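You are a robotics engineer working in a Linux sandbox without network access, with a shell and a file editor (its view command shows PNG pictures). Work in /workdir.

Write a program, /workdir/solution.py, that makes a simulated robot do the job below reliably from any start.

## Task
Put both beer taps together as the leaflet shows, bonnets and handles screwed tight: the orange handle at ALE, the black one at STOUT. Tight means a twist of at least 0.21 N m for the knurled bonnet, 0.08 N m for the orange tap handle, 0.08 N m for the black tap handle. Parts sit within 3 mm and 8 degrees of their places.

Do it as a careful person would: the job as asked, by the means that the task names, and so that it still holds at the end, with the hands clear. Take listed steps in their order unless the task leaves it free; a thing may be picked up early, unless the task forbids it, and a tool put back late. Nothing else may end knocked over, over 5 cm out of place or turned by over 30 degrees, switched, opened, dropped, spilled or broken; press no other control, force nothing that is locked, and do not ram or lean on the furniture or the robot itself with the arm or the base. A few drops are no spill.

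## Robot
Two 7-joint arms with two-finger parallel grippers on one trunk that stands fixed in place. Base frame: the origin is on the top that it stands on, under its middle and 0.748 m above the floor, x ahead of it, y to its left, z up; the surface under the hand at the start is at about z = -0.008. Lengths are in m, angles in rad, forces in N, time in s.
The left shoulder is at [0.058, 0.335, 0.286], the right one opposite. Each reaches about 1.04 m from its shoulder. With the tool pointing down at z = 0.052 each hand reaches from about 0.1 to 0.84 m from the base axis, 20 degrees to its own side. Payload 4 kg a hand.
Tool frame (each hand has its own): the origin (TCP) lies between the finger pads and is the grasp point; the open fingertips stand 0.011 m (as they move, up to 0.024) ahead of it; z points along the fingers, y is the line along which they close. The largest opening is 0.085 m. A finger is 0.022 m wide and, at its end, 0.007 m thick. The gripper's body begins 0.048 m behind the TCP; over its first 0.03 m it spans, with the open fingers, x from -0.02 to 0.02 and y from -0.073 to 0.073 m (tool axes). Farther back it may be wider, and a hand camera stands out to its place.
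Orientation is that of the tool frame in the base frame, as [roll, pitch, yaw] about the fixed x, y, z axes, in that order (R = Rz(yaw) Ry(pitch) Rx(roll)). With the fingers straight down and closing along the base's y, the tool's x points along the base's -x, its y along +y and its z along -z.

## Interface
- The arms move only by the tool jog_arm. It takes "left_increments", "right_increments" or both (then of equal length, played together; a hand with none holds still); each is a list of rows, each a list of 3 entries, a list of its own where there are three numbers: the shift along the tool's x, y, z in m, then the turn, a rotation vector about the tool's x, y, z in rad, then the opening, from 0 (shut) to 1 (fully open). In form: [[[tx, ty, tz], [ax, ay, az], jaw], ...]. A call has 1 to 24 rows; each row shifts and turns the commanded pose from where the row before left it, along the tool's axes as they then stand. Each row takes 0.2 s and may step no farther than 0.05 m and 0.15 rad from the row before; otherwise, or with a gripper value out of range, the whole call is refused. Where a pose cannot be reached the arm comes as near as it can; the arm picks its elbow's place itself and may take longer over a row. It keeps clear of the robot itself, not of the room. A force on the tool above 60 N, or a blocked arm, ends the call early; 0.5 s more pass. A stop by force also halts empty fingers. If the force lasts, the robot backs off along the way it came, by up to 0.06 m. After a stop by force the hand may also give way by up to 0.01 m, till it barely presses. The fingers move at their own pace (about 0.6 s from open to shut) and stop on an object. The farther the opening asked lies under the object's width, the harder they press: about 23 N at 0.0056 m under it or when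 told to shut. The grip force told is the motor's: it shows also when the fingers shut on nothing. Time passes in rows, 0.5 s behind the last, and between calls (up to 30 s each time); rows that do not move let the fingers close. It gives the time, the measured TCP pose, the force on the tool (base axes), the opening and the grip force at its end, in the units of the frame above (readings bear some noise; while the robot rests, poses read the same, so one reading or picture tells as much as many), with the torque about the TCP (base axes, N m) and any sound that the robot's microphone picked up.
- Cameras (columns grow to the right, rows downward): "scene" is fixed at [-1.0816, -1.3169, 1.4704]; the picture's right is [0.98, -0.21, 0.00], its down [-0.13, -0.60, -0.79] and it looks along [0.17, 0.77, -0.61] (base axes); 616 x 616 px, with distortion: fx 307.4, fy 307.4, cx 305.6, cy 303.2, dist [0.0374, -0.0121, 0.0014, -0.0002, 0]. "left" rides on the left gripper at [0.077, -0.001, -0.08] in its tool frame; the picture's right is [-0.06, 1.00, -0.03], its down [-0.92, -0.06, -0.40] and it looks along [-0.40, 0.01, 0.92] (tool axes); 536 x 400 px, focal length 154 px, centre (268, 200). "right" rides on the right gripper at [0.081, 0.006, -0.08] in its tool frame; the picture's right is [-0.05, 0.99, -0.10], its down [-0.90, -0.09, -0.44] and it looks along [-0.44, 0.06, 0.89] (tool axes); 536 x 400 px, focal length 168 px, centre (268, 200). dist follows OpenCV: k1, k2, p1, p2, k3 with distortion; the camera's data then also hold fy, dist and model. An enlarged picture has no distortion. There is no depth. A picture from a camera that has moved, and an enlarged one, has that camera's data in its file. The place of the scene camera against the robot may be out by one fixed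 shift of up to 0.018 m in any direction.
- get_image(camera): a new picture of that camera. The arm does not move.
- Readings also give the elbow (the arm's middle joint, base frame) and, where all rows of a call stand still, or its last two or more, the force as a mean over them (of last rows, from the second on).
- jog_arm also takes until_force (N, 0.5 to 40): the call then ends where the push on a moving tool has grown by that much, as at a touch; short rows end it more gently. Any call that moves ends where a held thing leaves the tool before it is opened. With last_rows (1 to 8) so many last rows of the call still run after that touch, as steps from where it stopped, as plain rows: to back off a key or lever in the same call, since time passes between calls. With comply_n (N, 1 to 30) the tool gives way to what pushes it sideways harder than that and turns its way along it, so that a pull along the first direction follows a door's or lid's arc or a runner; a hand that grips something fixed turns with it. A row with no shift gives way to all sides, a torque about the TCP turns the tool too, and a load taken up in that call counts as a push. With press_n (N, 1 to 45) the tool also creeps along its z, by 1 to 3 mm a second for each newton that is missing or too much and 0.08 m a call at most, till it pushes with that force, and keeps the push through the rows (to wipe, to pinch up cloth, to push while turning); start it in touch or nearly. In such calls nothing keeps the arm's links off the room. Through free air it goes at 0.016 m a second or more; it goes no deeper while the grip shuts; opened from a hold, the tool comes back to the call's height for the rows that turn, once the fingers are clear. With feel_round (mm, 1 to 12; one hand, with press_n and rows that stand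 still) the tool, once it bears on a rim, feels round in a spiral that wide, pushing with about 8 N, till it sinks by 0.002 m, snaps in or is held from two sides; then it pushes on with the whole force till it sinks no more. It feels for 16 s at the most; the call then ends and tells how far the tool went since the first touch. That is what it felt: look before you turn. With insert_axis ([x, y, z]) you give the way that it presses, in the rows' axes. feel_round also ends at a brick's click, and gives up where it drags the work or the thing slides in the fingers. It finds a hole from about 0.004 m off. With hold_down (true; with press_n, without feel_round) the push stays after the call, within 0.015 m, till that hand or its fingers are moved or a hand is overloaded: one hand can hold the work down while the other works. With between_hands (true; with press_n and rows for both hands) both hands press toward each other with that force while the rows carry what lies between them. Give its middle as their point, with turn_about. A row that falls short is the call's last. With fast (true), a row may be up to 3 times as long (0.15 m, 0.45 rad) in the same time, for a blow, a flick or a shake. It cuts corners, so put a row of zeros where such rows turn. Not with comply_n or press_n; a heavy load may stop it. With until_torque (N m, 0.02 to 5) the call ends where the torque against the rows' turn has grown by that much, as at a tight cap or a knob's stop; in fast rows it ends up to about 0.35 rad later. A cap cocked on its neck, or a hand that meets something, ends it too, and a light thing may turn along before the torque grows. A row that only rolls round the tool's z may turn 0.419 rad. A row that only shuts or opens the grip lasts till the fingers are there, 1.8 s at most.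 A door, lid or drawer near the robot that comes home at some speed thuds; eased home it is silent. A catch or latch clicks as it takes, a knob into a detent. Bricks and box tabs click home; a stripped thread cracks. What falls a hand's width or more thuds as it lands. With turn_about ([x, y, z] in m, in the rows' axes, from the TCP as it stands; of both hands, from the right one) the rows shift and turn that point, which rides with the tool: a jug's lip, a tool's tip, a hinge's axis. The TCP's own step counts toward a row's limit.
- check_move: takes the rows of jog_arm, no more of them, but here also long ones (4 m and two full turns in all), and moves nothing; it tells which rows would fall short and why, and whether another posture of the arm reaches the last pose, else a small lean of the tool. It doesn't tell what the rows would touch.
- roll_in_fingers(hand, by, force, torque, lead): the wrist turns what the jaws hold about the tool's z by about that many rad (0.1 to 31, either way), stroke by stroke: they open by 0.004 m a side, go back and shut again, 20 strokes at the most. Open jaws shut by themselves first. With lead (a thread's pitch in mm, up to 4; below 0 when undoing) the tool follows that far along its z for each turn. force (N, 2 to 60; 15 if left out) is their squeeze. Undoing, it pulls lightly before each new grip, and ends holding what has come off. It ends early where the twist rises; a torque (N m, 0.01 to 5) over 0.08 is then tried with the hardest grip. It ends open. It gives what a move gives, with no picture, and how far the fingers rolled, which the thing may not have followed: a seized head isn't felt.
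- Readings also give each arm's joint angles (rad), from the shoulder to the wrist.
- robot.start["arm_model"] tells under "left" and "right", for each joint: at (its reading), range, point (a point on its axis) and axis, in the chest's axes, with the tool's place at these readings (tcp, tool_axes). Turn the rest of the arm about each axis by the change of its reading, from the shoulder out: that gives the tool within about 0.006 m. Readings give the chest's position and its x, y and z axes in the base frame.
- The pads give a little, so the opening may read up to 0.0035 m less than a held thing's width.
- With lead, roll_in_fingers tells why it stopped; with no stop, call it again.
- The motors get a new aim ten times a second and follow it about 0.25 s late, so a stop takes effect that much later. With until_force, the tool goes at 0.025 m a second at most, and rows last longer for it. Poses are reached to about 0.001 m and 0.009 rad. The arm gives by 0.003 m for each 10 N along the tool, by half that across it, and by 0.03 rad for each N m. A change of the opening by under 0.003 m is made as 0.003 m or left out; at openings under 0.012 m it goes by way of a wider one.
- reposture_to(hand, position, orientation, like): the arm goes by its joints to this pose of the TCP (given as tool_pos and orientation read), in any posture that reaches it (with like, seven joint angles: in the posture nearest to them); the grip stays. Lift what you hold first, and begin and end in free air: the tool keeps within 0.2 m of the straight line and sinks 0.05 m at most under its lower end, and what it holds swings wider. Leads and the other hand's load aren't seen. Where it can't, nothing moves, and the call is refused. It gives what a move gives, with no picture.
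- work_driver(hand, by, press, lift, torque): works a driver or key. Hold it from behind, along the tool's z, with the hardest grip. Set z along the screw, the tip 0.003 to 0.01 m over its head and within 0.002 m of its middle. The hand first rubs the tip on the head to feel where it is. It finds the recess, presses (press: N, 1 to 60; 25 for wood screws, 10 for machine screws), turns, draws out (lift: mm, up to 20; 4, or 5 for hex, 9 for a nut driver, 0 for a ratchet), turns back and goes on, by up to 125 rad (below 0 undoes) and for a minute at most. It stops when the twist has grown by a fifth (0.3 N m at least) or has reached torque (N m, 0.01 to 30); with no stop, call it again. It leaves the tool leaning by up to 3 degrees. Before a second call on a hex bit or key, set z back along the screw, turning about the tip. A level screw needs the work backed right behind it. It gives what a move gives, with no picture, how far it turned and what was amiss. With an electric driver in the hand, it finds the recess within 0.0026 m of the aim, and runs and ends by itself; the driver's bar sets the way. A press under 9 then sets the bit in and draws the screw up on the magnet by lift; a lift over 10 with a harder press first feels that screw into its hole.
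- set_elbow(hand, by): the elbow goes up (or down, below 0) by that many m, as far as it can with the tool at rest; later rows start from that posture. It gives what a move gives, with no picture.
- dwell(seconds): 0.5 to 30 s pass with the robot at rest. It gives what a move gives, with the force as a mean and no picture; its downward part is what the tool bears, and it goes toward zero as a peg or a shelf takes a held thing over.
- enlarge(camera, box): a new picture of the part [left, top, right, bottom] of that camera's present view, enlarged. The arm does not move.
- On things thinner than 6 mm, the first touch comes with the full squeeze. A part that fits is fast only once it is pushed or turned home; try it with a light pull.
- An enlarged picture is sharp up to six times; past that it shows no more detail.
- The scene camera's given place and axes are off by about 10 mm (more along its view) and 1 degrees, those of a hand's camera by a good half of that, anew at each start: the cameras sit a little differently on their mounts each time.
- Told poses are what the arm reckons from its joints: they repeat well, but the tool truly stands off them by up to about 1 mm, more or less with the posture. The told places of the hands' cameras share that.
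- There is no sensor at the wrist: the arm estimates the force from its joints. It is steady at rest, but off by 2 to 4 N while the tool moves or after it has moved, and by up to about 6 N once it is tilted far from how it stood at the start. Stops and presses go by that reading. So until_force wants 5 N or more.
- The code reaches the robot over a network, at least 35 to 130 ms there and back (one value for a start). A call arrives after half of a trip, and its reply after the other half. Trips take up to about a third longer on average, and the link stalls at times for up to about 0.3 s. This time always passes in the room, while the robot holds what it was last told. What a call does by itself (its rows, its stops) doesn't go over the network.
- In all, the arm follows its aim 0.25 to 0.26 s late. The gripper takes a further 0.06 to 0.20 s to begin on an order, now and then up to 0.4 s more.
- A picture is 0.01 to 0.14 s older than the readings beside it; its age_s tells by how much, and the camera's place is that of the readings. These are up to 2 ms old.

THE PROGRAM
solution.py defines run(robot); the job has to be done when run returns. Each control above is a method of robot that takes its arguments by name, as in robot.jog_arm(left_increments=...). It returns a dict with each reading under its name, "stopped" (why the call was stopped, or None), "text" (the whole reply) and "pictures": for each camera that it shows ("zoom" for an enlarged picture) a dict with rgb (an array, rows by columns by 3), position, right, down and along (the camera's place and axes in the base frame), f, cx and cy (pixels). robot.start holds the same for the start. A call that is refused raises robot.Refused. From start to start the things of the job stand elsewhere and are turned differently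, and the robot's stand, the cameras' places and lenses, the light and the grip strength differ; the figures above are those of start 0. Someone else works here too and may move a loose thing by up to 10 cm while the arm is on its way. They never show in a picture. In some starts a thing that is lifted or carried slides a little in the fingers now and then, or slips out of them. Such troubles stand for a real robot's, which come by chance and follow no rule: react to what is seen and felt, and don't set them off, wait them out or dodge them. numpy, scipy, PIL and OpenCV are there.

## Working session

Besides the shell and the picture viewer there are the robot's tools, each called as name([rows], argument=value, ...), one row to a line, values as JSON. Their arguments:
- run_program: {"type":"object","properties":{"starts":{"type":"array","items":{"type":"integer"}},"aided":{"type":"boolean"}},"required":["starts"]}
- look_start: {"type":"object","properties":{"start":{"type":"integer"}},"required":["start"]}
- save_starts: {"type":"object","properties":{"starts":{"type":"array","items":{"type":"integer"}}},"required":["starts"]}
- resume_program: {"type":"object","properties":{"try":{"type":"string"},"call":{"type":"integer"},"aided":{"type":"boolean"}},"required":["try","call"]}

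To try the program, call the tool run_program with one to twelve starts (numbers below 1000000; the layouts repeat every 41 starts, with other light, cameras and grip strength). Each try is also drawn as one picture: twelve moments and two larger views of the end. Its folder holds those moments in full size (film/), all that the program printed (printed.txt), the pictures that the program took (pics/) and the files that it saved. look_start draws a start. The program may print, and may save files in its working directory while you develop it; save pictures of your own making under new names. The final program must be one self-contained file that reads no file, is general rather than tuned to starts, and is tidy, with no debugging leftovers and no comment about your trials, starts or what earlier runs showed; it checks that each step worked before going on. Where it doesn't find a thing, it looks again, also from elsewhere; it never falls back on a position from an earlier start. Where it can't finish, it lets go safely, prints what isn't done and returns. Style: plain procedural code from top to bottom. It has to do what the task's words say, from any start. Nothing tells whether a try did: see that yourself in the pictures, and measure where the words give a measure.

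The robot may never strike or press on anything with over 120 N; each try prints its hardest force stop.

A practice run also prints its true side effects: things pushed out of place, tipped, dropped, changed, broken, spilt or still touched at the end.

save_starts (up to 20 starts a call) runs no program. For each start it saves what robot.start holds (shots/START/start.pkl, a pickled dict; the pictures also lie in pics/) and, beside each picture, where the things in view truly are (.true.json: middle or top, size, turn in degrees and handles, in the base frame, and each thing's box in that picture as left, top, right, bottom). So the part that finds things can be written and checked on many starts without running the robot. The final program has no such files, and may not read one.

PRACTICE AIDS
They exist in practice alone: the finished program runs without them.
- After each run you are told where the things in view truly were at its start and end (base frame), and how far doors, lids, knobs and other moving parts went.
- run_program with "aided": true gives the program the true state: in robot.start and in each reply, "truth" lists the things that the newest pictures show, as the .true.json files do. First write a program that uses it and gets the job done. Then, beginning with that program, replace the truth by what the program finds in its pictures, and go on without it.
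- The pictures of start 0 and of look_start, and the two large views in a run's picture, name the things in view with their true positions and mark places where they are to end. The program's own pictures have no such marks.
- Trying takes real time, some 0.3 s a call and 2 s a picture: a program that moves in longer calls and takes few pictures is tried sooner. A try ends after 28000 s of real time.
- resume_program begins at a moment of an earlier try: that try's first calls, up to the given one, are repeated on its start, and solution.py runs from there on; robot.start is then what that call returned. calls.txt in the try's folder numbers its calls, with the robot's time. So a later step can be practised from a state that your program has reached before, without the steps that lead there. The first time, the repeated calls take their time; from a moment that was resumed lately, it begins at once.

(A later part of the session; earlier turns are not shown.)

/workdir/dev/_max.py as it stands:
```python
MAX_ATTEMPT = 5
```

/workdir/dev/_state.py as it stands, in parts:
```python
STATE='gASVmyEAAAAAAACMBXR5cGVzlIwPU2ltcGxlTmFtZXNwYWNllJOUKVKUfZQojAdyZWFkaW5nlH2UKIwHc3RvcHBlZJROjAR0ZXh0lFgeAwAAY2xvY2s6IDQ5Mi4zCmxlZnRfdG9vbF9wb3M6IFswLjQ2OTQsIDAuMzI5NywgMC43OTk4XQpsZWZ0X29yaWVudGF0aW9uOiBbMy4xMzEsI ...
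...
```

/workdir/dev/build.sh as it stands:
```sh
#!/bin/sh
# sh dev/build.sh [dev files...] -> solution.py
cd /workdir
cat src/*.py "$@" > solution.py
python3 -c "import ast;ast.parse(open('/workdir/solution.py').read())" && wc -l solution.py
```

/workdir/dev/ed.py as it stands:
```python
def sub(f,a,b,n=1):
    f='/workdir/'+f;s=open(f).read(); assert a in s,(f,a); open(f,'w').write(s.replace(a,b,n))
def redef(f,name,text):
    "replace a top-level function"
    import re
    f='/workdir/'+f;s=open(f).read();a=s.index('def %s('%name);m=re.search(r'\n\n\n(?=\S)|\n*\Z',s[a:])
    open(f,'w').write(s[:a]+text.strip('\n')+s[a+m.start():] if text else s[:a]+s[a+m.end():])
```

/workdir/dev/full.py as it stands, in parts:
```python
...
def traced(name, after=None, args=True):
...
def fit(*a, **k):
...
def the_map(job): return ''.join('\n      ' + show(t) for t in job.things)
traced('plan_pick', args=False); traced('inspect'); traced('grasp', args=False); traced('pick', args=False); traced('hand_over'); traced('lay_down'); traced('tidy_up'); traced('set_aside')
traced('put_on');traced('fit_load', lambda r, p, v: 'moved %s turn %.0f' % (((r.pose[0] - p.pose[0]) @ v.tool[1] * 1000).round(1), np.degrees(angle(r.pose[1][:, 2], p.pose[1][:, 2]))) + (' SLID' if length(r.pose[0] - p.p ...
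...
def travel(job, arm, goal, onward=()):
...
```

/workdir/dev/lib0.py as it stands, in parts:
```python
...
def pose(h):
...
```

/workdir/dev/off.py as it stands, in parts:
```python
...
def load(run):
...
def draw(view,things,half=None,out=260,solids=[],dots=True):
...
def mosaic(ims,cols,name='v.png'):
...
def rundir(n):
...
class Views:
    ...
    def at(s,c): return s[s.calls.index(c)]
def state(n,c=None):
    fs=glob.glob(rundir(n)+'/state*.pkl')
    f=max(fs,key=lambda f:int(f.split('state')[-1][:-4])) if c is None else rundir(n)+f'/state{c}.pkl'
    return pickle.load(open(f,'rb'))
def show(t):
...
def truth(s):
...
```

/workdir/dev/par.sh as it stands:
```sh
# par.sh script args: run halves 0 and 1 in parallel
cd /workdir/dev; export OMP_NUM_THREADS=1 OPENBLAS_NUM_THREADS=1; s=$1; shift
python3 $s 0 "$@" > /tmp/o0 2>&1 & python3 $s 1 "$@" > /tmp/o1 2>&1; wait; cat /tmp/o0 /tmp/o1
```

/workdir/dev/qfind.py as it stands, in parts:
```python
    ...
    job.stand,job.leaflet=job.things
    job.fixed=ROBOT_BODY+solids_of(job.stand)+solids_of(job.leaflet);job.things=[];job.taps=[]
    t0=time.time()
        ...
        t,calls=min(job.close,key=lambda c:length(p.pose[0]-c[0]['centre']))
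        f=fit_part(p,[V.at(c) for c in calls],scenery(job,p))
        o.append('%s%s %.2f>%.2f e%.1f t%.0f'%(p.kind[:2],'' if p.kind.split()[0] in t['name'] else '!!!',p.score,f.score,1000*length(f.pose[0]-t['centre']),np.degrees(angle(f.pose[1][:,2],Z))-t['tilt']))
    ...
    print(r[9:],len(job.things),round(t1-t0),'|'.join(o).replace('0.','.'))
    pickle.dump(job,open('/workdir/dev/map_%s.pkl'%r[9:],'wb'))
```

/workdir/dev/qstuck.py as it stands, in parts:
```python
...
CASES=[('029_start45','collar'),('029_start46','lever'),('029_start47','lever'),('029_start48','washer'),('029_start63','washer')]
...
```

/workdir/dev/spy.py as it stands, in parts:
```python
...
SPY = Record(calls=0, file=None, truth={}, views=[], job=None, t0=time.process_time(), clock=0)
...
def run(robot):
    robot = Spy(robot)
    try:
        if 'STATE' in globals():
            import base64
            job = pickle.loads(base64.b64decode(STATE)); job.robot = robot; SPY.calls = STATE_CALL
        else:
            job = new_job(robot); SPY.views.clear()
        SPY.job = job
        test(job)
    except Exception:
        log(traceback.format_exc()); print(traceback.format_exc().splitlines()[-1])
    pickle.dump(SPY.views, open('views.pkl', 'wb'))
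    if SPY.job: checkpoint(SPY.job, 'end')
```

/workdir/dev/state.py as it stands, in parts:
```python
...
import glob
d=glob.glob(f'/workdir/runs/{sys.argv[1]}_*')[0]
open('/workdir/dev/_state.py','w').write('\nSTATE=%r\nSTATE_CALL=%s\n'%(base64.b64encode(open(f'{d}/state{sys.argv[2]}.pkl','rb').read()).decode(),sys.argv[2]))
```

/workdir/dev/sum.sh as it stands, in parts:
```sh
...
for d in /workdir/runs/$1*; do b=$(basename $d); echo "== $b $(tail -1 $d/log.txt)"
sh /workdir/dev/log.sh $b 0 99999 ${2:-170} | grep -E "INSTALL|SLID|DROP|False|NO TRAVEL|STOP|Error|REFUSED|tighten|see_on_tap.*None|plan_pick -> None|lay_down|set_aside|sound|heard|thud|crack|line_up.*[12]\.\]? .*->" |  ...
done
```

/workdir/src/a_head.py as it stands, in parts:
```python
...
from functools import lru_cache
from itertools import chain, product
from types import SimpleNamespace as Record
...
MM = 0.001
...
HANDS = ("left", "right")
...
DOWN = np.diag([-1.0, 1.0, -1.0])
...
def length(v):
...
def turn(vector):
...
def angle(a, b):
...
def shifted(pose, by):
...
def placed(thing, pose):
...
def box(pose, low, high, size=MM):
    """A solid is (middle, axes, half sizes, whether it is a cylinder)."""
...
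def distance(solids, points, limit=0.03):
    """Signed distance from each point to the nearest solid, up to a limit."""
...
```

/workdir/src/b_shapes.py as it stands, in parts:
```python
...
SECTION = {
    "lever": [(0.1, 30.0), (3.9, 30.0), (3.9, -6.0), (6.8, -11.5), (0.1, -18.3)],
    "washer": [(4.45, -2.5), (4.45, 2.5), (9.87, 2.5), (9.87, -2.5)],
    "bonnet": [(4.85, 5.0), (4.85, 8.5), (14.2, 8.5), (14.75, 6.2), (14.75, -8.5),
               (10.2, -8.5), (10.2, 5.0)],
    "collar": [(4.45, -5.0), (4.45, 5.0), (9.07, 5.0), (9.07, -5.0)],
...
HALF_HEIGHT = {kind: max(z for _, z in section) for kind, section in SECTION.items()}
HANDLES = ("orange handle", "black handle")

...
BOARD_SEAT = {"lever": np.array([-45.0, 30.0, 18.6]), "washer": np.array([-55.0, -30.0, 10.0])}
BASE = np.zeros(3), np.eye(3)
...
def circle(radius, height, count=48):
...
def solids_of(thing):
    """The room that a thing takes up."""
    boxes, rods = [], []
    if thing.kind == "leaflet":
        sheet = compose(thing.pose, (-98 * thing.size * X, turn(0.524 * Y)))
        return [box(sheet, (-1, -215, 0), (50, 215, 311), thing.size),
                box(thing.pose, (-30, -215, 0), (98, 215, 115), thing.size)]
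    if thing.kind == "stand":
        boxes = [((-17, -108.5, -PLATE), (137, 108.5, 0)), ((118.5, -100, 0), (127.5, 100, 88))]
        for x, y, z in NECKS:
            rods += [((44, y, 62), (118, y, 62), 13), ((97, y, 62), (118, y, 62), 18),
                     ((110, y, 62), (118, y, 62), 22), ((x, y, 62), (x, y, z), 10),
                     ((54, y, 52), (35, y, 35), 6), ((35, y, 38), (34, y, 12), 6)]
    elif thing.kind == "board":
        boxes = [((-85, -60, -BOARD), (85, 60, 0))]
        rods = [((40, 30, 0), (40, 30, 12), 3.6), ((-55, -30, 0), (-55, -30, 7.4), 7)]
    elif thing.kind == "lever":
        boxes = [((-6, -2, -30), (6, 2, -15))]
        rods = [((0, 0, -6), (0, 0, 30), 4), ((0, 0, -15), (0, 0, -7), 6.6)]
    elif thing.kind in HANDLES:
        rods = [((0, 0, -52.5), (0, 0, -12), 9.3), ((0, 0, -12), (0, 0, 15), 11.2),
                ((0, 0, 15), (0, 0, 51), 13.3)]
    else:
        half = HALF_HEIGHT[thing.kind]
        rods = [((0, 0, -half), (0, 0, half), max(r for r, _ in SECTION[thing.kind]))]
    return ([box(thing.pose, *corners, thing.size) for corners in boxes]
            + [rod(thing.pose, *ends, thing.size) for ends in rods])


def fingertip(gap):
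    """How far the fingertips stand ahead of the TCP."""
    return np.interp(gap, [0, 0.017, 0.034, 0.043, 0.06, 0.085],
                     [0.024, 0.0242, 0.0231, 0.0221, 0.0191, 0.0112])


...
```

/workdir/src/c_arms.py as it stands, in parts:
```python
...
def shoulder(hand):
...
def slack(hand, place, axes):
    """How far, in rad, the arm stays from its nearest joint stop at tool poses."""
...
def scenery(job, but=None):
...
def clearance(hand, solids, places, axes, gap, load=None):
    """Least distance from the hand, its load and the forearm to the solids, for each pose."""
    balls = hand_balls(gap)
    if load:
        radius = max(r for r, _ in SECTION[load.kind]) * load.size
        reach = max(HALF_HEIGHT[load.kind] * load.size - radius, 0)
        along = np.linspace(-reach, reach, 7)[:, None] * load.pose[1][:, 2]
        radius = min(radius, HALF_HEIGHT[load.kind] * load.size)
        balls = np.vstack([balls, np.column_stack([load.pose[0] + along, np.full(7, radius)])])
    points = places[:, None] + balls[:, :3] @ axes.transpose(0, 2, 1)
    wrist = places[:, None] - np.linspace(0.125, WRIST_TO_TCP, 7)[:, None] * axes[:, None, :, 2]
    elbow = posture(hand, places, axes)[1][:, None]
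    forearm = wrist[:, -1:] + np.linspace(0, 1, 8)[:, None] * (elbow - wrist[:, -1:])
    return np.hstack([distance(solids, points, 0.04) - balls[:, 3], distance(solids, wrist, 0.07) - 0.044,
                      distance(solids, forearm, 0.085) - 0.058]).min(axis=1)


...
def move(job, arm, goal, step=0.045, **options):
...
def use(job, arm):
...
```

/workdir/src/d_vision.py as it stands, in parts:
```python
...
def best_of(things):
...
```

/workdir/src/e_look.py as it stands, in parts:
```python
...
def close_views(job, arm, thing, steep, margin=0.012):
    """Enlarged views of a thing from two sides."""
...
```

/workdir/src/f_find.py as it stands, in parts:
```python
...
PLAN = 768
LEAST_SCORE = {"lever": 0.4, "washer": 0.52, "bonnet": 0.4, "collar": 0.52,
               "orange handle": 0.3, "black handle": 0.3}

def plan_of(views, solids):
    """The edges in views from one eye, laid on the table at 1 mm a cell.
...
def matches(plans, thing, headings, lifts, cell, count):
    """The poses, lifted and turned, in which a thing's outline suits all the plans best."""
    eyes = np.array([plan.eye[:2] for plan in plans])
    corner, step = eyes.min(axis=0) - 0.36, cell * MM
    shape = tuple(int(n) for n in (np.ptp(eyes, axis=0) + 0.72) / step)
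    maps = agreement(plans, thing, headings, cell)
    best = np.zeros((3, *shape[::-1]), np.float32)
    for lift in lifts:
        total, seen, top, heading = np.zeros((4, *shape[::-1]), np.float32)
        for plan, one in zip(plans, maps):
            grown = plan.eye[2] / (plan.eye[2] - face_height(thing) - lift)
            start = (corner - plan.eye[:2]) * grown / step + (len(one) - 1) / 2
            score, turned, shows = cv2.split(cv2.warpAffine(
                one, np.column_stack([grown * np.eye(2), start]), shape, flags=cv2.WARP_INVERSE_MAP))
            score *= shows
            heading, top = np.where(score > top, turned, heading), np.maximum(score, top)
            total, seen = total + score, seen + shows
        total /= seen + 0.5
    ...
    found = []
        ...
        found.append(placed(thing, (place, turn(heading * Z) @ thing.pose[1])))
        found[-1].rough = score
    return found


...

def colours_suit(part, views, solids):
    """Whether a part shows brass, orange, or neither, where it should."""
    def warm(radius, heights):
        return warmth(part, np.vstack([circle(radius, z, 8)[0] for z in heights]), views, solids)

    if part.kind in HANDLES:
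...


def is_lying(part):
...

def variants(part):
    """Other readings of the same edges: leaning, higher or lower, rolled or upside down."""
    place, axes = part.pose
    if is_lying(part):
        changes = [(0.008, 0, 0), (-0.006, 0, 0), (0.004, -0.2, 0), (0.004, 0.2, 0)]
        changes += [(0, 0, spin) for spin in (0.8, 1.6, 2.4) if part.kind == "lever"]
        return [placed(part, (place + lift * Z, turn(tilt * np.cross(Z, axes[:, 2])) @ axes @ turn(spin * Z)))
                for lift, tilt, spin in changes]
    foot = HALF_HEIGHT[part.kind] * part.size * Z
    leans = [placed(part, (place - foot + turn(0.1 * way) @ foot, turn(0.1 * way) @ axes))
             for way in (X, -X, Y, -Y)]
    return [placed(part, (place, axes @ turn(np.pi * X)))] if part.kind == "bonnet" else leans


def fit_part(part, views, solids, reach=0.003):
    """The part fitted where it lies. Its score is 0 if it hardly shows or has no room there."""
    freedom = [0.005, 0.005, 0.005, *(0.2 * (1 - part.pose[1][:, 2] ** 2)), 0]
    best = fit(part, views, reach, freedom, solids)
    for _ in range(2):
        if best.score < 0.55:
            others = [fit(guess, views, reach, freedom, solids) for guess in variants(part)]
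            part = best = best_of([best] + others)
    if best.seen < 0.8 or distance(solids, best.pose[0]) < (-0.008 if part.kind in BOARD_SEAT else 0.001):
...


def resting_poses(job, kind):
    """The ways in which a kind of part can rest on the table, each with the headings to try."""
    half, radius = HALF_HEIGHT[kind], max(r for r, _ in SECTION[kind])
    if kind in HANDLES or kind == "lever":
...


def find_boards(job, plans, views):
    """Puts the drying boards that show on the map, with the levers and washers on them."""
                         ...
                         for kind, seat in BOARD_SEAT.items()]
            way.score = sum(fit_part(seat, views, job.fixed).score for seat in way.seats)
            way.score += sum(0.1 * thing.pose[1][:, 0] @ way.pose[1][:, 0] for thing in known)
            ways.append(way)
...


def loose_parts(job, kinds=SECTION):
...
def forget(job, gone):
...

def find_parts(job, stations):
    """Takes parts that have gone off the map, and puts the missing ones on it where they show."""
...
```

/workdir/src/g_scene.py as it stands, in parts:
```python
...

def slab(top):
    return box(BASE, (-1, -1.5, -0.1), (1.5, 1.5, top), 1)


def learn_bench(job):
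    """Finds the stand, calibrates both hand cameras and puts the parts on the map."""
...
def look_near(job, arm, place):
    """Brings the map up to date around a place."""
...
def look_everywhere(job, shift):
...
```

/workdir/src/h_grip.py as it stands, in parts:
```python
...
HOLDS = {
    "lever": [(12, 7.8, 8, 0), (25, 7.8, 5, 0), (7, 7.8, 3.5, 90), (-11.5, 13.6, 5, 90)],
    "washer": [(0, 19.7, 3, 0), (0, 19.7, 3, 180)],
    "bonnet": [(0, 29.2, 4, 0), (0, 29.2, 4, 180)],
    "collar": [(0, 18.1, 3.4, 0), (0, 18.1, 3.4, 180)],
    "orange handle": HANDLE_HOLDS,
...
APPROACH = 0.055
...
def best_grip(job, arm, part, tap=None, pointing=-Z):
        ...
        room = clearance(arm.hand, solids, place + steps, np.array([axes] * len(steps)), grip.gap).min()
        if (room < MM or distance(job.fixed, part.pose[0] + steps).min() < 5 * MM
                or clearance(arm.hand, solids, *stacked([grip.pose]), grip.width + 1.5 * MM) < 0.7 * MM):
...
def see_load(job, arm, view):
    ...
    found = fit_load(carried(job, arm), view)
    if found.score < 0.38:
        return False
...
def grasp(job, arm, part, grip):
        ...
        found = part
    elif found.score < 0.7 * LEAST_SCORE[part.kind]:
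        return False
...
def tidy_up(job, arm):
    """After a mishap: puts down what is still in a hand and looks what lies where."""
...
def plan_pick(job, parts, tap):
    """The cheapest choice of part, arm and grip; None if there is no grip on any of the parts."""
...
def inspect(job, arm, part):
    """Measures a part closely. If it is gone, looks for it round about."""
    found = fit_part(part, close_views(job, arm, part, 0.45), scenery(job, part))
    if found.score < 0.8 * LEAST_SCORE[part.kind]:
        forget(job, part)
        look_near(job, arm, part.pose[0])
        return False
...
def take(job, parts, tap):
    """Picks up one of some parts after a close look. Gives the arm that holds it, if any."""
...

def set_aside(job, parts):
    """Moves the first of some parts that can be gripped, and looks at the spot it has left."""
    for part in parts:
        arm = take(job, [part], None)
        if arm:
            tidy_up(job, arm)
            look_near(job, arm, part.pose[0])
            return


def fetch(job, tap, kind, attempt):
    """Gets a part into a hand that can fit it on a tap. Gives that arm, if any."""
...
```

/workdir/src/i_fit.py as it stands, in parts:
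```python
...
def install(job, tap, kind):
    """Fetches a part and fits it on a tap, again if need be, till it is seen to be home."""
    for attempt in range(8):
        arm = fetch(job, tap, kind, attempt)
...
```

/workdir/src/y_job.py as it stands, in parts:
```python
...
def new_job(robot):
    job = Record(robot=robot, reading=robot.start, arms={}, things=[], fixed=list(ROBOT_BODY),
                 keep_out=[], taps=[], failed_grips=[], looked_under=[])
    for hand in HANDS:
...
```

View /workdir/v.png

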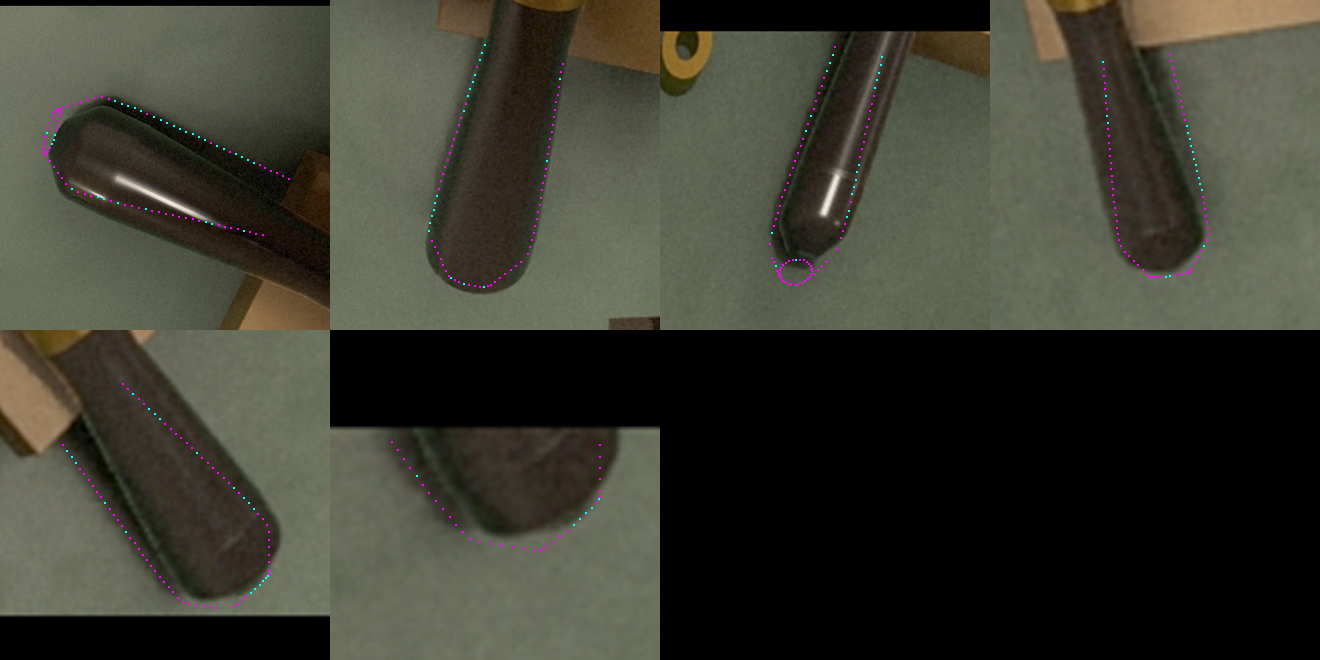

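```bash
cd /workdir/dev && cat > /tmp/e.py <<'EOF'
import sys; sys.path.insert(0,'/workdir/dev')
from ed import *
sub('src/b_shapes.py','''[(4.85, 5.0), (4.85, 8.5), (14.2, 8.5), (14.75, 6.2), (14.75, -8.5),
               (10.2, -8.5), (10.2, 5.0)],''','''[(4.85, 8.5), (14.2, 8.5), (14.75, 6.2), (14.75, -8.5), (10.5, -8.5)],''')
sub('src/b_shapes.py','HANDLES = (','RADIUS = {kind: max(r for r, _ in section) for kind, section in SECTION.items()}\nHANDLES = (')
sub('src/b_shapes.py','max(r for r, _ in SECTION[thing.kind]))]','RADIUS[thing.kind])]')
sub('src/b_shapes.py','def fingertip(','''def spine(part):
    """Points along a part's axis, and the radius of the balls about them that fill it."""
    radius = min(RADIUS[part.kind], HALF_HEIGHT[part.kind]) * part.size
    reach = HALF_HEIGHT[part.kind] * part.size - radius
    return part.pose[0] + np.linspace(-reach, reach, 7)[:, None] * part.pose[1][:, 2], radius


def fingertip(''')
sub('src/c_arms.py','''        radius = max(r for r, _ in SECTION[load.kind]) * load.size
        reach = max(HALF_HEIGHT[load.kind] * load.size - radius, 0)
        along = np.linspace(-reach, reach, 7)[:, None] * load.pose[1][:, 2]
        radius = min(radius, HALF_HEIGHT[load.kind] * load.size)
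        balls = np.vstack([balls, np.column_stack([load.pose[0] + along, np.full(7, radius)])])
''','''        middles, radius = spine(load)
        balls = np.vstack([balls, np.column_stack([middles, np.full(len(middles), radius)])])
''')
redef('src/f_find.py','variants','''
def variants(part):
    """Other readings of the same edges: leaning, higher or lower, rolled or upside down."""
    place, axes = part.pose
    if is_lying(part):
        changes = [(lift, tilt, 0) for lift in (-0.007, 0, 0.008) for tilt in (0, -0.25, 0.25) if lift or tilt]
        changes += [(0, 0, spin) for spin in (0.8, 1.6, 2.4) if part.kind == "lever"]
        return [placed(part, (place + lift * Z, turn(tilt * np.cross(Z, axes[:, 2])) @ axes @ turn(spin * Z)))
                for lift, tilt, spin in changes]
    foot = HALF_HEIGHT[part.kind] * part.size * Z
    leans = turn((0.1 if part.kind == "lever" else 0.25) * np.array([X, -X, Y, -Y]))
    poses = [(place - foot + lean @ foot, lean @ axes) for lean in leans]
    return [placed(part, pose) for pose in poses + [(place, axes @ turn(np.pi * X))] * (part.kind == "bonnet")]


def has_room(job, part, solids):
    """Whether a part could lie there without sinking into something."""
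    middles, radius = spine(part)
    if part.kind in BOARD_SEAT and not is_lying(part):
        return distance(solids, part.pose[0]) > -0.008
    return distance(solids + [slab(job.table)], middles).min() > 0.5 * radius - 2.5 * MM
''')
redef('src/f_find.py','fit_part','''
def fit_part(job, part, views):
    """The part fitted where it lies. Its score is 0 if it hardly shows or has no room there."""
    def fitted(guess):
        found = fit(guess, views, 0.003, [0.005, 0.005, 0.005, *(0.2 * (1 - part.pose[1][:, 2] ** 2)), 0], solids)
        found.score *= found.seen > 0.8 and has_room(job, found, solids)
        return found

    solids = scenery(job, part)
    best = fitted(part)
    for least in (0, 0.25):
        if least <= best.score < 0.55:
            best = best_of([best] + [fitted(guess) for guess in variants(best if least else part)
                                     if has_room(job, guess, solids)])
    return best
''')
sub('src/f_find.py','half, radius = HALF_HEIGHT[kind], max(r for r, _ in SECTION[kind])','half, radius = HALF_HEIGHT[kind], RADIUS[kind]')
sub('src/f_find.py','fit_part(seat, views, job.fixed)','fit_part(job, seat, views)')
sub('src/f_find.py','sum(0.1 * thing.pose[1][:, 0] @','sum(0.5 * thing.pose[1][:, 0] @')
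sub('src/f_find.py','        found[-1].rough = score\n','')
redef('src/f_find.py','find_parts','''
def is_taken(job, part):
    return any(length(thing.pose[0] - part.pose[0]) < 0.008 for thing in job.things if thing.kind in SECTION)


def missing(job, kind):
    return (1 if kind in HANDLES else 2) - sum(thing.kind == kind for thing in job.things)


def add_parts(job, found, share):
    """Puts the best of some fitted parts on the map, if they reach this share of the least score."""
    for part in sorted(found, key=lambda part: -part.score / LEAST_SCORE[part.kind]):
        if (part.score > share * LEAST_SCORE[part.kind] and missing(job, part.kind) > 0
                and not is_taken(job, part) and has_room(job, part, scenery(job))):
            job.things.append(part)


def find_parts(job, stations):
    """Takes parts that have gone off the map, and puts the missing ones on it where they show."""
    plans = [plan_of(views, job.fixed) for views in stations]
    views = sum(stations, [])
    seats = find_boards(job, plans, views)
    for part in loose_parts(job):
        again = fit_part(job, part, views)
        if again.seen > 1.5 and again.score < LEAST_SCORE[part.kind]:
            forget(job, part)
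    found = []
    for kind in (*HANDLES, "lever", "washer", "collar", "bonnet"):
        for way in [None] + resting_poses(job, kind):
            if missing(job, kind) > 0:
                guesses = matches(plans, *way, np.arange(0, 0.024, 0.003), 2, 24) if way else seats
                guesses = [guess for guess in guesses if guess.kind == kind and not is_taken(job, guess)
                           and colours_suit(guess, views, scenery(job))]
                for some in (guesses[:3], guesses[3:7]):
                    found += [fit_part(job, guess, views) for guess in some if missing(job, kind) > 0]
                    add_parts(job, found, 1)
    add_parts(job, [part for part in found
                    if all(length(part.pose[0] - place) > 0.012 for place in job.empty_places)], 0.75)
''')
sub('src/f_find.py','"orange handle": 0.3, "black handle": 0.3','"orange handle": 0.42, "black handle": 0.42')
sub('src/f_find.py','{"lever": 0.4, "washer": 0.52, "bonnet": 0.4, "collar": 0.52,','{"lever": 0.45, "washer": 0.55, "bonnet": 0.45, "collar": 0.55,')
redef('src/g_scene.py','slab','')
sub('src/b_shapes.py','def spine(','''def slab(top):
    return box(BASE, (-1, -1.5, -0.1), (1.5, 1.5, top), 1)


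def spine(''')
sub('src/a_head.py','import chain, product','import product')
sub('src/h_grip.py','''fit_part(part, close_views(job, arm, part, 0.45), scenery(job, part))
    if found.score < 0.8 * LEAST_SCORE[part.kind]:
        forget(job, part)
''','''fit_part(job, part, close_views(job, arm, part, 0.45))
    if found.score < 0.8 * LEAST_SCORE[part.kind]:
        forget(job, part)
        job.empty_places.append(part.pose[0])
''')
sub('src/h_grip.py','found.score < 0.7 * LEAST_SCORE','found.score < 0.65 * LEAST_SCORE')
sub('src/h_grip.py','if found.score < 0.38:','if found.score < 0.34:')
sub('src/y_job.py','looked_under=[])','looked_under=[], empty_places=[])')
sub('dev/qfind.py','job.taps=[]','job.taps=[];job.empty_places=[]')
sub('dev/qfind.py','fit_part(p,[V.at(c) for c in calls],scenery(job,p))','fit_part(job,p,[V.at(c) for c in calls])')
EOF
python3 /tmp/e.py; cat > qsurvey.py <<'EOF'
# find_parts on the first survey of full runs, against the layouts' truth
from off import *
R=[os.path.basename(d) for a in sys.argv[2:] for d in sorted(glob.glob('/workdir/runs/%s*'%a))]
for r in R[int(sys.argv[1])::2]:
    c=min(int(f.split('state')[-1][:-4]) for f in glob.glob(rundir(r)+'/state*.pkl'));job=state(r,c);V=Views(r)
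    g={}
    for i,d in enumerate(V.V):
        if d['call']<=c: g.setdefault(tuple(d['tool'][0].round(3)),[]).append(i)
    st=[];idx=[i for i,d in enumerate(V.V) if d['call']<=c]
    for i in idx:
        if st and V.calls[i]==V.calls[st[-1][-1]]+1: st[-1].append(i)
        else: st.append([i])
    st=[[V[i] for i in s] for s in st if len(s)==4]
    old=job.things;job.things=[];job.empty_places=[];t0=time.time()
    find_parts(job,st);o=[]
    for p in job.things:
        if p.kind=='board': continue
        q=min([q for q in old if q.kind==p.kind] or old,key=lambda q:length(q.pose[0]-p.pose[0]));d=1000*length(q.pose[0]-p.pose[0]);a=np.degrees(angle(q.pose[1][:,2],p.pose[1][:,2]))
        o.append('%s%.2f'%(p.kind[:2],p.score)+(' <d%.0f a%.0f was %.2f p %s>'%(d,a,q.score,(p.pose[0]*1000).round()) if d>2 or a>4 else ''))
    print(r,len(job.things),'%.0fs'%(time.time()-t0),' '.join(o).replace('0.','.'),flush=True)
EOF
sh par.sh qsurvey.py 027 028 029
```

```text
027_start1 12 27s or.63 bl.51 le.77 le.64 wa.90 wa.77 co.85 bo.77 bo.65 co.42 <d293 a105 was .85 p [ 36. -237.   21.]>
027_start29 12 28s or.54 bl.55 le.54 le.53 wa.78 wa.76 co.71 bo.69 bo.56 co.48 <d591 a139 was .71 p [32. 233.  16.]>
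027_start39 12 18s or.56 bl.67 le.63 le.54 wa.80 wa.68 co.82 co.78 bo.72 bo.67
028_start131 10 27s bl.49 le.71 le.59 wa.86 wa.75 co.66 bo.57 bo.56
028_start43 12 20s or.59 <d8 a13 was .40 p [ 33. -377.   19.]> bl.64 le.64 le.54 wa.90 wa.75 co.76 co.72 bo.68 bo.48
028_start60 12 16s or.62 bl.62 le.61 le.56 wa.82 wa.77 co.80 co.78 bo.75 bo.73
028_start73 12 25s or.60 bl.63 le.65 le.55 wa.79 wa.78 co.72 co.72 bo.71 bo.70
029_start45 12 16s or.68 bl.48 le.64 le.62 wa.79 wa.78 co.77 co.76 bo.74 bo.71
029_start47 12 15s or.66 bl.47 le.66 le.61 wa.83 wa.77 co.84 co.81 bo.71 bo.68
029_start63 12 16s or.77 bl.56 le.62 le.54 wa.87 wa.75 co.81 co.63 bo.73 bo.60
027_start2 12 16s or.56 bl.66 le.70 le.67 wa.90 wa.82 co.84 co.82 bo.69 bo.60
027_start30 11 17s or.57 le.67 le.60 wa.88 wa.66 co.76 co.73 bo.60 bo.55
027_start8 12 15s bl.56 le.74 <d2 a3 was .61 p [283. 372.  36.]> le.66 wa.79 <d3 a1 was .79 p [224. 383.  27.]> wa.78 co.82 co.82 bo.63 bo.58 or.33 <d10 a6 was .33 p [ 286. -209.   25.]>
028_start162 12 16s or.58 bl.68 le.61 le.61 wa.80 wa.67 co.84 co.77 bo.77 bo.72
028_start44 12 20s or.66 bl.54 le.61 le.58 wa.76 wa.73 co.66 co.66 bo.69 bo.67
028_start61 12 15s or.66 bl.63 le.63 le.62 wa.82 wa.78 co.82 co.70 bo.77 bo.74
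028_start78 12 15s or.67 bl.68 le.78 le.65 wa.89 wa.83 co.86 co.81 bo.75 bo.73
029_start46 12 18s or.66 bl.64 le.63 le.60 wa.81 wa.79 co.78 co.76 bo.75 bo.71
029_start48 12 16s or.60 bl.56 le.66 le.64 wa.84 wa.81 co.83 co.77 bo.82 bo.77
029_start77 12 19s or.66 le.61 le.60 wa.80 wa.78 co.78 co.77 bo.75 bo.71 bl.42 <d9 a11 was .40 p [ 306. -254.   14.]>
```

```bash
cd /workdir/dev && cat >> off.py <<'EOF'
def first_survey(r):
    c=min(int(f.split('state')[-1][:-4]) for f in glob.glob(rundir(r)+'/state*.pkl'));job=state(r,c);V=Views(r)
    st=[];idx=[i for i,d in enumerate(V.V) if d['call']<=c]
    for i in idx:
        if st and V.calls[i]==V.calls[st[-1][-1]]+1: st[-1].append(i)
        else: st.append([i])
    job.empty_places=[]
    return job,[[V[i] for i in s] for s in st if len(s)==4]
EOF
cat > q.py <<'EOF'
from off import *
ims=[]
for r,kinds in [('027_start1',['collar']),('028_start131',['orange handle','collar']),('027_start30',['black handle']),('027_start8',['orange handle']),('029_start77',['black handle'])]:
    job,st=first_survey(r);W=sum(st,[])
    for p in loose_parts(job,kinds):
        f=fit_part(job,p,W);s=scenery(job,p)
        t=min(truth(int(r[9:])%41),key=lambda t:length(p.pose[0]-t['centre']))
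        print(r,show(p),'room %.1f'%(1000*distance(s+[slab(job.table)],spine(p)[0]).min()),colours_suit(p,W,s),'\n   ->',show(f),t['centre'],t['tilt'])
        if 'handle' in p.kind: ims+=([i for i in [draw(v,[f if f.score else p],out=250,solids=s) for v in W] if i is not None]+[np.zeros((250,250,3),np.uint8)]*6)[:6]
mosaic(ims,6)
EOF
python3 q.py | sed 's/  */ /g'
```

```text
027_start1 collar p [ 88.7 -128.2 1.5] z [0.016 0.016 1. ] yaw 0.0 size 1.055 score 0.85 seen 7.3 room 4.3 True 
 -> collar p [ 88.7 -128.2 1.5] z [0.016 0.017 1. ] yaw 0.0 size 1.055 score 0.85 seen 7.3 [0.224, -0.194, 0.01] 0
028_start131 orange handle p [ 286.4 -208.6 16.4] z [ 0.958 0.254 -0.13 ] yaw 104.9 size 0.974 score 0.34 seen 3.3 room 1.2 True 
 -> orange handle p [ 287.6 -208. 22.2] z [ 0.952 0.156 -0.264] yaw 99.1 size 0.974 score 0.58 seen 3.4 [0.288, -0.208, 0.022] 105
028_start131 collar p [465.7 313.7 3.4] z [-0.039 0.086 0.996] yaw 0.1 size 0.974 score 0.66 seen 4.0 room 4.0 True 
 -> collar p [465.8 313.6 3.2] z [-0.006 0.067 0.998] yaw 0.1 size 0.974 score 0.67 seen 4.0 [0.468, 0.314, 0.004] 0
027_start8 orange handle p [ 284.7 -208.5 15.1] z [ 0.961 0.255 -0.109] yaw 104.6 size 0.966 score 0.33 seen 3.0 room -1.9 True 
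 -> orange handle p [ 283.7 -209.2 23. ] z [ 0.912 0.181 -0.368] yaw 100.3 size 0.966 score 0.36 seen 3.6 [0.288, -0.208, 0.022] 105
029_start77 black handle p [ 308. -252.6 5.1] z [ 0.013 1. -0.006] yaw 179.3 size 0.924 score 0.40 seen 3.4 room -2.9 True 
 -> black handle p [ 306.9 -256.4 16.5] z [ 0.037 0.935 -0.352] yaw 177.8 size 0.924 score 0.44 seen 3.9 [0.306, -0.257, 0.013] 105
```

View /workdir/v.png

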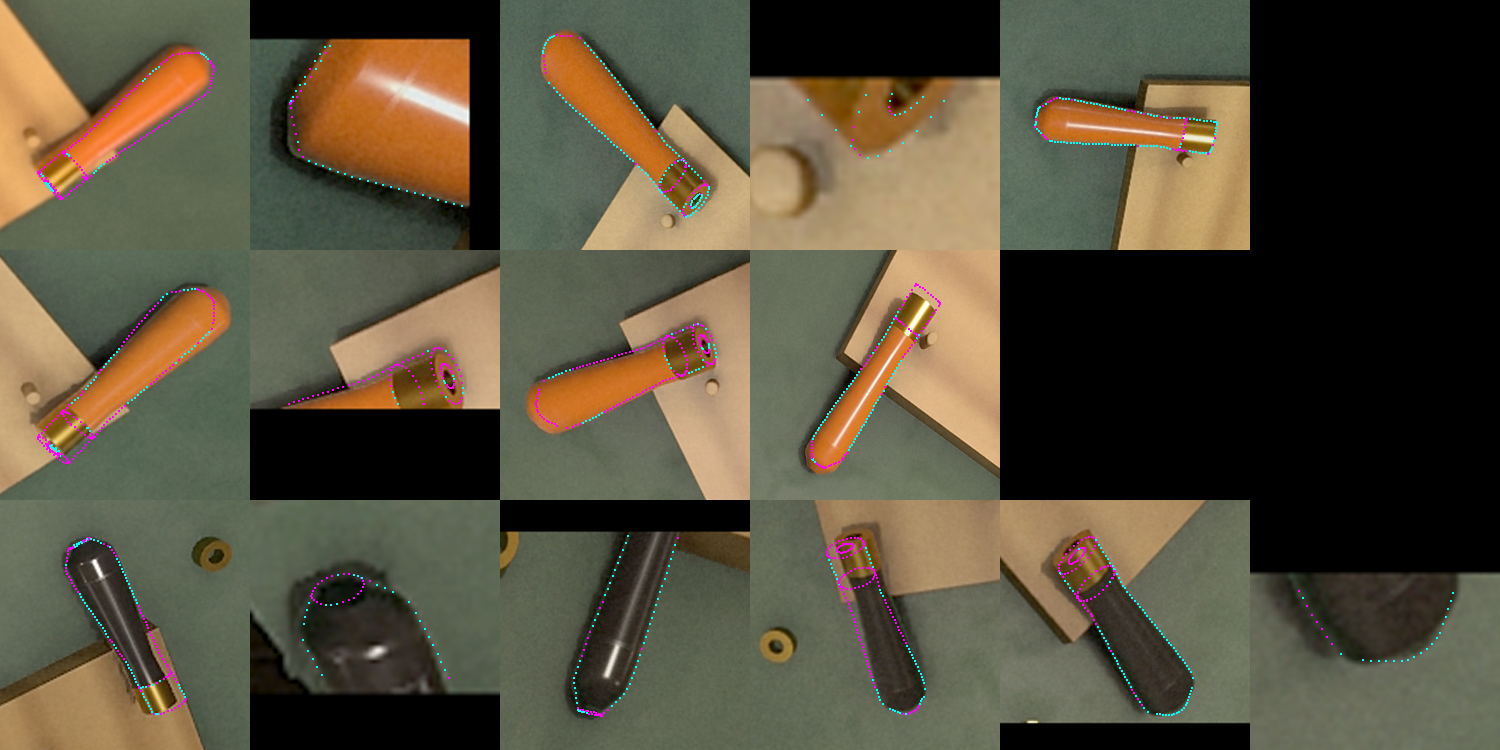

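```bash
cd /workdir/dev && cat > q.py <<'EOF'
from off import *
import off
def mk(reach,rounds,first):
  def fit_part(job, part, views):
    def fitted(guess):
        found = fit(guess, views, reach, [0.006, 0.006, 0.006, *(0.2 * (1 - part.pose[1][:, 2] ** 2)), 0], solids)
        found.score *= found.seen > 0.8 and has_room(job, found, solids)
        return found
    solids = scenery(job, part)
    best = fitted(part)
    for least in (0, 0.25,0.25)[:rounds]:
        if least <= best.score < 0.55:
            best = best_of([best] + [fitted(guess) for guess in variants(best if least else part) if not first or has_room(job, guess, solids)])
    return best
  return fit_part
for r,kind in [('028_start131','orange handle'),('027_start8','orange handle'),('029_start77','black handle'),('028_start43','orange handle'),('027_start30','black handle'),('029_start47','black handle')][int(sys.argv[1])::2]:
    job,st=first_survey(r);W=sum(st,[]);plans=[plan_of(v,job.fixed) for v in st]
    job.things=[t for t in job.things if t.kind=='board']
    t=[t for t in truth(int(r[9:])%41) if kind.split()[0] in t['name']][0]
    G=matches(plans,*resting_poses(job,kind)[0],np.arange(0,0.024,0.003),2,24)
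    G=[(k,g) for k,g in enumerate(G) if length(g.pose[0]-t['centre'])<.03]
    print(r,t['centre'],t['tilt'])
    for k,g in G[:3]:
        o=[]
        for a in ((.003,2,1),(.006,2,1),(.009,2,1),(.006,2,0),(.006,3,1)):
            t0=time.time();f=mk(*a)(job,g,W);o.append('%.2f e%.0f %.0fs'%(f.score,1000*length(f.pose[0]-t['centre']),time.time()-t0))
        print('  ',k,((g.pose[0]-t['centre'])*1000).round(),colours_suit(g,W,scenery(job)),' | '.join(o))
EOF
sh par.sh q.py
```

```text
028_start131 [0.288, -0.208, 0.022] 105
   0 [-1. -1. -2.] True 0.29 e3 1s | 0.24 e2 1s | 0.58 e0 1s | 0.24 e2 1s | 0.24 e2 1s
029_start77 [0.306, -0.257, 0.013] 105
   1 [ 0.  5. -1.] True 0.41 e3 1s | 0.61 e1 1s | 0.61 e1 1s | 0.61 e1 3s | 0.61 e1 1s
027_start30 [0.287, 0.128, 0.019] 96
   1 [  2.  -3. -11.] False 0.61 e0 2s | 0.56 e1 1s | 0.58 e1 1s | 0.56 e1 2s | 0.56 e1 1s
027_start8 [0.288, -0.208, 0.022] 105
   0 [-2. -1.  3.] True 0.32 e4 1s | 0.43 e5 1s | 0.60 e3 1s | 0.43 e5 3s | 0.61 e3 2s
028_start43 [0.328, -0.377, 0.018] 102
   0 [ 3. -1.  6.] True 0.59 e2 1s | 0.60 e2 1s | 0.60 e2 1s | 0.60 e2 1s | 0.60 e2 1s
029_start47 [0.35, 0.104, 0.013] 101
   1 [-3. -3. -2.] True 0.47 e3 2s | 0.61 e2 1s | 0.61 e2 1s | 0.61 e2 2s | 0.61 e2 1s
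```

```bash
cd /workdir/dev && cat > /tmp/e.py <<'EOF'
import sys; sys.path.insert(0,'/workdir/dev')
from ed import *
sub('src/f_find.py','fit(guess, views, 0.003, [0.005, 0.005, 0.005, *(0.2 * (1 - part.pose[1][:, 2] ** 2)), 0], solids)','fit(guess, views, reach, freedom, solids)')
sub('src/f_find.py','''    solids = scenery(job, part)
    best = fitted''','''    solids = scenery(job, part)
    reach = max(3, is_lying(part) * HALF_HEIGHT[part.kind] / 5.8) * MM
    freedom = [0.006, 0.006, 0.006, *(0.2 * (1 - part.pose[1][:, 2] ** 2)), 0]
    best = fitted''')
sub('src/f_find.py','''                guesses = [guess for guess in guesses if guess.kind == kind and not is_taken(job, guess)
                           and colours_suit(guess, views, scenery(job))]
                for some in (guesses[:3], guesses[3:7]):
                    found += [fit_part(job, guess, views) for guess in some if missing(job, kind) > 0]
                    add_parts(job, found, 1)
''','''                guesses = [guess for guess in guesses if guess.kind == kind and not is_taken(job, guess)]
                guesses.sort(key=lambda guess: not colours_suit(job, guess, views))
                for some in (guesses[:3], guesses[3:7]):
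                    fits = [fit_part(job, guess, views) for guess in some if missing(job, kind) > 0]
                    found += [part for part in fits if colours_suit(job, part, views)]
                    add_parts(job, found, 1)
''')
sub('src/f_find.py','def colours_suit(part, views, solids):','def colours_suit(job, part, views):')
sub('src/f_find.py','for z in heights]), views, solids)','for z in heights]), views, scenery(job))')
sub('src/h_grip.py','part.pose[0] + steps).min()','part.pose[0] + steps[1:]).min()')
sub('src/h_grip.py','def set_aside(','''def drags(job, part):
    """Ways to drag a part toward open room under the shut fingertips, best first: (arm, pose, way in, shift)."""
    solids, axis = scenery(job, part), part.pose[1][:, 2]
    if part.kind in (*HANDLES, "lever"):
        at, width, _, _ = np.array(HOLDS[part.kind][2]) * part.size
        top, body = part.pose[0] + at * axis + width / 2 * Z, spine(part)[0] - MM * Z
    else:
        top = part.pose[0] + (RADIUS if is_lying(part) else HALF_HEIGHT)[part.kind] * part.size * Z
        body = part.pose[0] + circle(0.8 * RADIUS[part.kind] * part.size, 0, 8)[0] @ part.pose[1].T * [1, 1, 0]
    shifts = np.vstack([circle(far, 0, 12)[0] for far in (0.03, 0.06)])
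    steps = np.linspace(0, 1, 6)[1:, None]
    least = min(distance(solids, body).min() - 0.3 * MM, 0.5 * MM)
    shifts = [shift for shift in shifts if distance(solids, body[:, None] + steps * shift).min() > least]
    column = top + np.array([0.01, 0.04, 0.07])[:, None] * Z
    shifts.sort(key=lambda shift: 0.2 * length(top + shift - job.stand.pose[0])
                - distance(solids + job.keep_out[1:], column + shift, 0.1).sum()
                - 2 * distance(solids, body + shift, 0.02).min())
    axes = np.array([turn(lean * way) @ turn(spin * Z) @ DOWN for lean in (0, 0.25, 0.5, 0.75, 1)
                     for way in circle(1, 0, 12 if lean else 1)[0] for spin in np.arange(12) * np.pi / 6])
    tips = np.clip(-8 * axes[:, 2], -1, 1) * [0.01, 0.006, 0] + fingertip(0) * Z
    places = top - np.einsum("nij,nj->ni", axes, tips)
    arms = sorted(job.arms.values(), key=lambda arm: length(top - shoulder(arm.hand)))
    for shift, arm, upright in product(shifts[:12], arms, (True, False)):
        ways = np.tile(Z, (len(axes), 1)) if upright else -axes[..., 2]
        free = np.arange(len(axes))
        for offset in [0 * ways] + [step * by for step in steps for by in (APPROACH * ways, shift + 0 * ways)]:
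            moved = places[free] + offset[free], axes[free]
            if len(free):
                free = free[(slack(arm.hand, *moved) > 0.08)
                            & (clearance(arm.hand, solids + job.keep_out, *moved, 0) > 1.5 * MM)]
        yield from ((arm, (places[k], axes[k]), ways[k], shift) for k in free[:1])


def drag_out(job, part, attempt):
    """Drags a part that can't be gripped where it lies into the open. False if there is no way to."""
    for arm, pose, way, shift in islice(drags(job, part), attempt % 3, 8):
        use(job, arm)
        arm.gap = 0
        if travel(job, arm, shifted(pose, APPROACH * way), [pose, shifted(pose, shift)]):
            if not move(job, arm, shifted(pose, 0.005 * way), 0.008, until_force=8):
                move(job, arm, shifted(pose, -0.004 * Z), 0.001, until_force=6)
                move(job, arm, shifted(arm.aim, shift), 0.005, until_force=20)
            move(job, arm, shifted(arm.aim, 0.025 * way), 0.008)
            look_near(job, arm, part.pose[0] + shift)
            return True
    return False


def set_aside(''')
redef('src/h_grip.py','fetch','''
def free_up(job, part, attempt):
    """Makes room round a part that can't be gripped as it should: moves it, or what lies next to it."""
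    arm = min(job.arms.values(), key=lambda arm: abs(length(part.pose[0] - shoulder(arm.hand)) - 0.35))
    use(job, arm)
    if inspect(job, arm, part) and (plan_pick(job, [part], None) or not drag_out(job, part, attempt)):
        apart = [(distance(solids_of(other), part.pose[0], 0.06), other) for other in loose_parts(job)]
        set_aside(job, [other for far, other in sorted(apart, key=lambda pair: pair[0]) if far < 0.06])


def fetch(job, tap, kind, attempt):
    """Gets a part into a hand that can fit it on a tap. Gives that arm, if any."""
    if not loose_parts(job, [kind]):
        look_everywhere(job, (0.05, -0.05, 0.0)[attempt % 3])
    for handle in HANDLES:
        if attempt and not loose_parts(job, [kind]) and handle not in job.looked_under:
            if set_aside(job, loose_parts(job, [handle])):
                job.looked_under.append(handle)
    parts = loose_parts(job, [kind])
    if parts and not plan_pick(job, parts, tap):
        free_up(job, parts[attempt % len(parts)], attempt)
    return take(job, loose_parts(job, [kind]), tap)
''')
redef('src/h_grip.py','set_aside','''
def set_aside(job, parts):
    """Moves the first of some parts that can be gripped, and looks at the spot it has left."""
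    for part in parts:
        arm = take(job, [part], None)
        if arm:
            tidy_up(job, arm)
            look_near(job, arm, part.pose[0])
            return True
    return False
''')
sub('src/a_head.py','import product','import islice, product')
sub('src/i_fit.py','for attempt in range(8):','for attempt in range(12):')
sub('dev/full.py',"traced('set_aside')","traced('set_aside'); traced('drag_out')")
sub('dev/sum.sh','|lay_down|','|lay_down|drag_out|')
sub('dev/spy.py',"job.robot = robot; SPY.calls","job.robot = robot; vars(job).setdefault('empty_places', []); SPY.calls")
sub('dev/state.py',"{sys.argv[1]}_*","{sys.argv[1]}*")
EOF
python3 /tmp/e.py; cat > q.py <<'EOF'
from qstuck import *
for r,kind in CASES:
    job=state(r);p=loose_parts(job,[kind])[0];t0=time.time();S=job.stand.pose[1]
    for arm,pose,way,shift in islice(drags(job,p),3):
        print(r,arm.hand,'z',(pose[1][:,2]@S).round(2),'y',(pose[1][:,1]@S).round(2),'way',(way@S).round(2),'shift',(shift@S*1000).round(),'%.1fs'%(time.time()-t0))
    print('%.1fs'%(time.time()-t0))
EOF
python3 q.py
```

```text
029_start45 left z [ 0.68 -0.03 -0.73] y [-0.73  0.03 -0.68] way [0. 0. 1.] shift [-60.   3.   0.] 0.7s
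029_start45 left z [ 0.68 -0.03 -0.73] y [-0.73  0.03 -0.68] way [-0.68  0.03  0.73] shift [-60.   3.   0.] 1.4s
029_start45 right z [ 0.68 -0.03 -0.73] y [-0.73  0.03 -0.68] way [0. 0. 1.] shift [-60.   3.   0.] 1.8s
1.8s
029_start46 right z [ 0.  0. -1.] y [0.09 1.   0.  ] way [0. 0. 1.] shift [-27. -13.   0.] 0.5s
029_start46 right z [ 0.  0. -1.] y [0.09 1.   0.  ] way [0. 0. 1.] shift [-27. -13.   0.] 1.0s
029_start46 left z [ 0.  0. -1.] y [0.09 1.   0.  ] way [0. 0. 1.] shift [-27. -13.   0.] 1.7s
1.7s
029_start47 right z [-0.11  0.22 -0.97] y [0.57 0.81 0.12] way [0. 0. 1.] shift [ 4. 60.  0.] 0.2s
029_start47 right z [-0.11  0.22 -0.97] y [0.57 0.81 0.12] way [ 0.11 -0.22  0.97] shift [ 4. 60.  0.] 0.4s
029_start47 left z [-0.11  0.22 -0.97] y [0.57 0.81 0.12] way [0. 0. 1.] shift [ 4. 60.  0.] 0.6s
0.6s
029_start48 right z [ 0.48  0.05 -0.88] y [0.87 0.09 0.48] way [0. 0. 1.] shift [-60.  -6.   0.] 0.5s
029_start48 right z [ 0.48  0.05 -0.88] y [0.87 0.09 0.48] way [-0.48 -0.05  0.88] shift [-60.  -6.   0.] 0.9s
029_start48 left z [ 0.48  0.05 -0.88] y [0.87 0.09 0.48] way [0. 0. 1.] shift [-60.  -6.   0.] 1.3s
1.3s
029_start63 left z [ 0.02 -0.68 -0.73] y [-0.48 -0.65  0.59] way [0. 0. 1.] shift [-31.  51.   0.] 0.4s
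029_start63 left z [ 0.02 -0.68 -0.73] y [-0.48 -0.65  0.59] way [-0.02  0.68  0.73] shift [-31.  51.   0.] 0.8s
029_start63 right z [ 0.01 -0.48 -0.88] y [-0.85 -0.46  0.24] way [0. 0. 1.] shift [-31.  51.   0.] 1.3s
1.3s
```

```bash
cd /workdir && cat > dev/state.py <<'EOF'
import sys,base64,glob,zlib
# state.py run call [run call ...] -> dev/_state.py ; the spy picks the state whose tool poses match robot.start
a=sys.argv[1:];S=[]
for r,c in zip(a[::2],a[1::2]):
    d=glob.glob(f'/workdir/runs/{r}*')[0]
    S.append((int(c),base64.b64encode(zlib.compress(open(f'{d}/state{c}.pkl','rb').read())).decode()))
open('/workdir/dev/_state.py','w').write('\nSTATE=%r\n'%S)
EOF
python3 - <<'EOF'
import sys; sys.path.insert(0,'/workdir/dev')
from ed import *
sub('dev/spy.py',"job = pickle.loads(base64.b64decode(STATE));","""import zlib
            STATE_CALL, job = min([(c, pickle.loads(zlib.decompress(base64.b64decode(s)))) for c, s in STATE], key=lambda p: sum(length(np.subtract(p[1].reading[h + '_tool_pos'], robot.start[h + '_tool_pos'])) for h in HANDS))
           """)
EOF
cat > dev/one.py <<'EOF'
_install1 = install
def install(job, tap, kind):
    return True if kind in tap.parts else _install1(job, tap, kind) and False
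EOF
python3 dev/state.py 029_start45 536 029_start46 176 029_start47 183 029_start48 309 029_start63 299 029_start77 948; sh dev/build.sh dev/spy.py dev/_state.py dev/full.py dev/one.py dev/_max.py; tail -n1 runs/029_*/calls.txt | cut -c1-100
```

```text
1983 solution.py
==> runs/029_start45/calls.txt <==
536 875.7 s enlarge

==> runs/029_start46/calls.txt <==
176 249.0 s enlarge

==> runs/029_start47/calls.txt <==
183 258.2 s enlarge

==> runs/029_start48/calls.txt <==
309 427.2 s enlarge

==> runs/029_start63/calls.txt <==
299 395.1 s enlarge

==> runs/029_start77/calls.txt <==
948 1426.4 s enlarge
```

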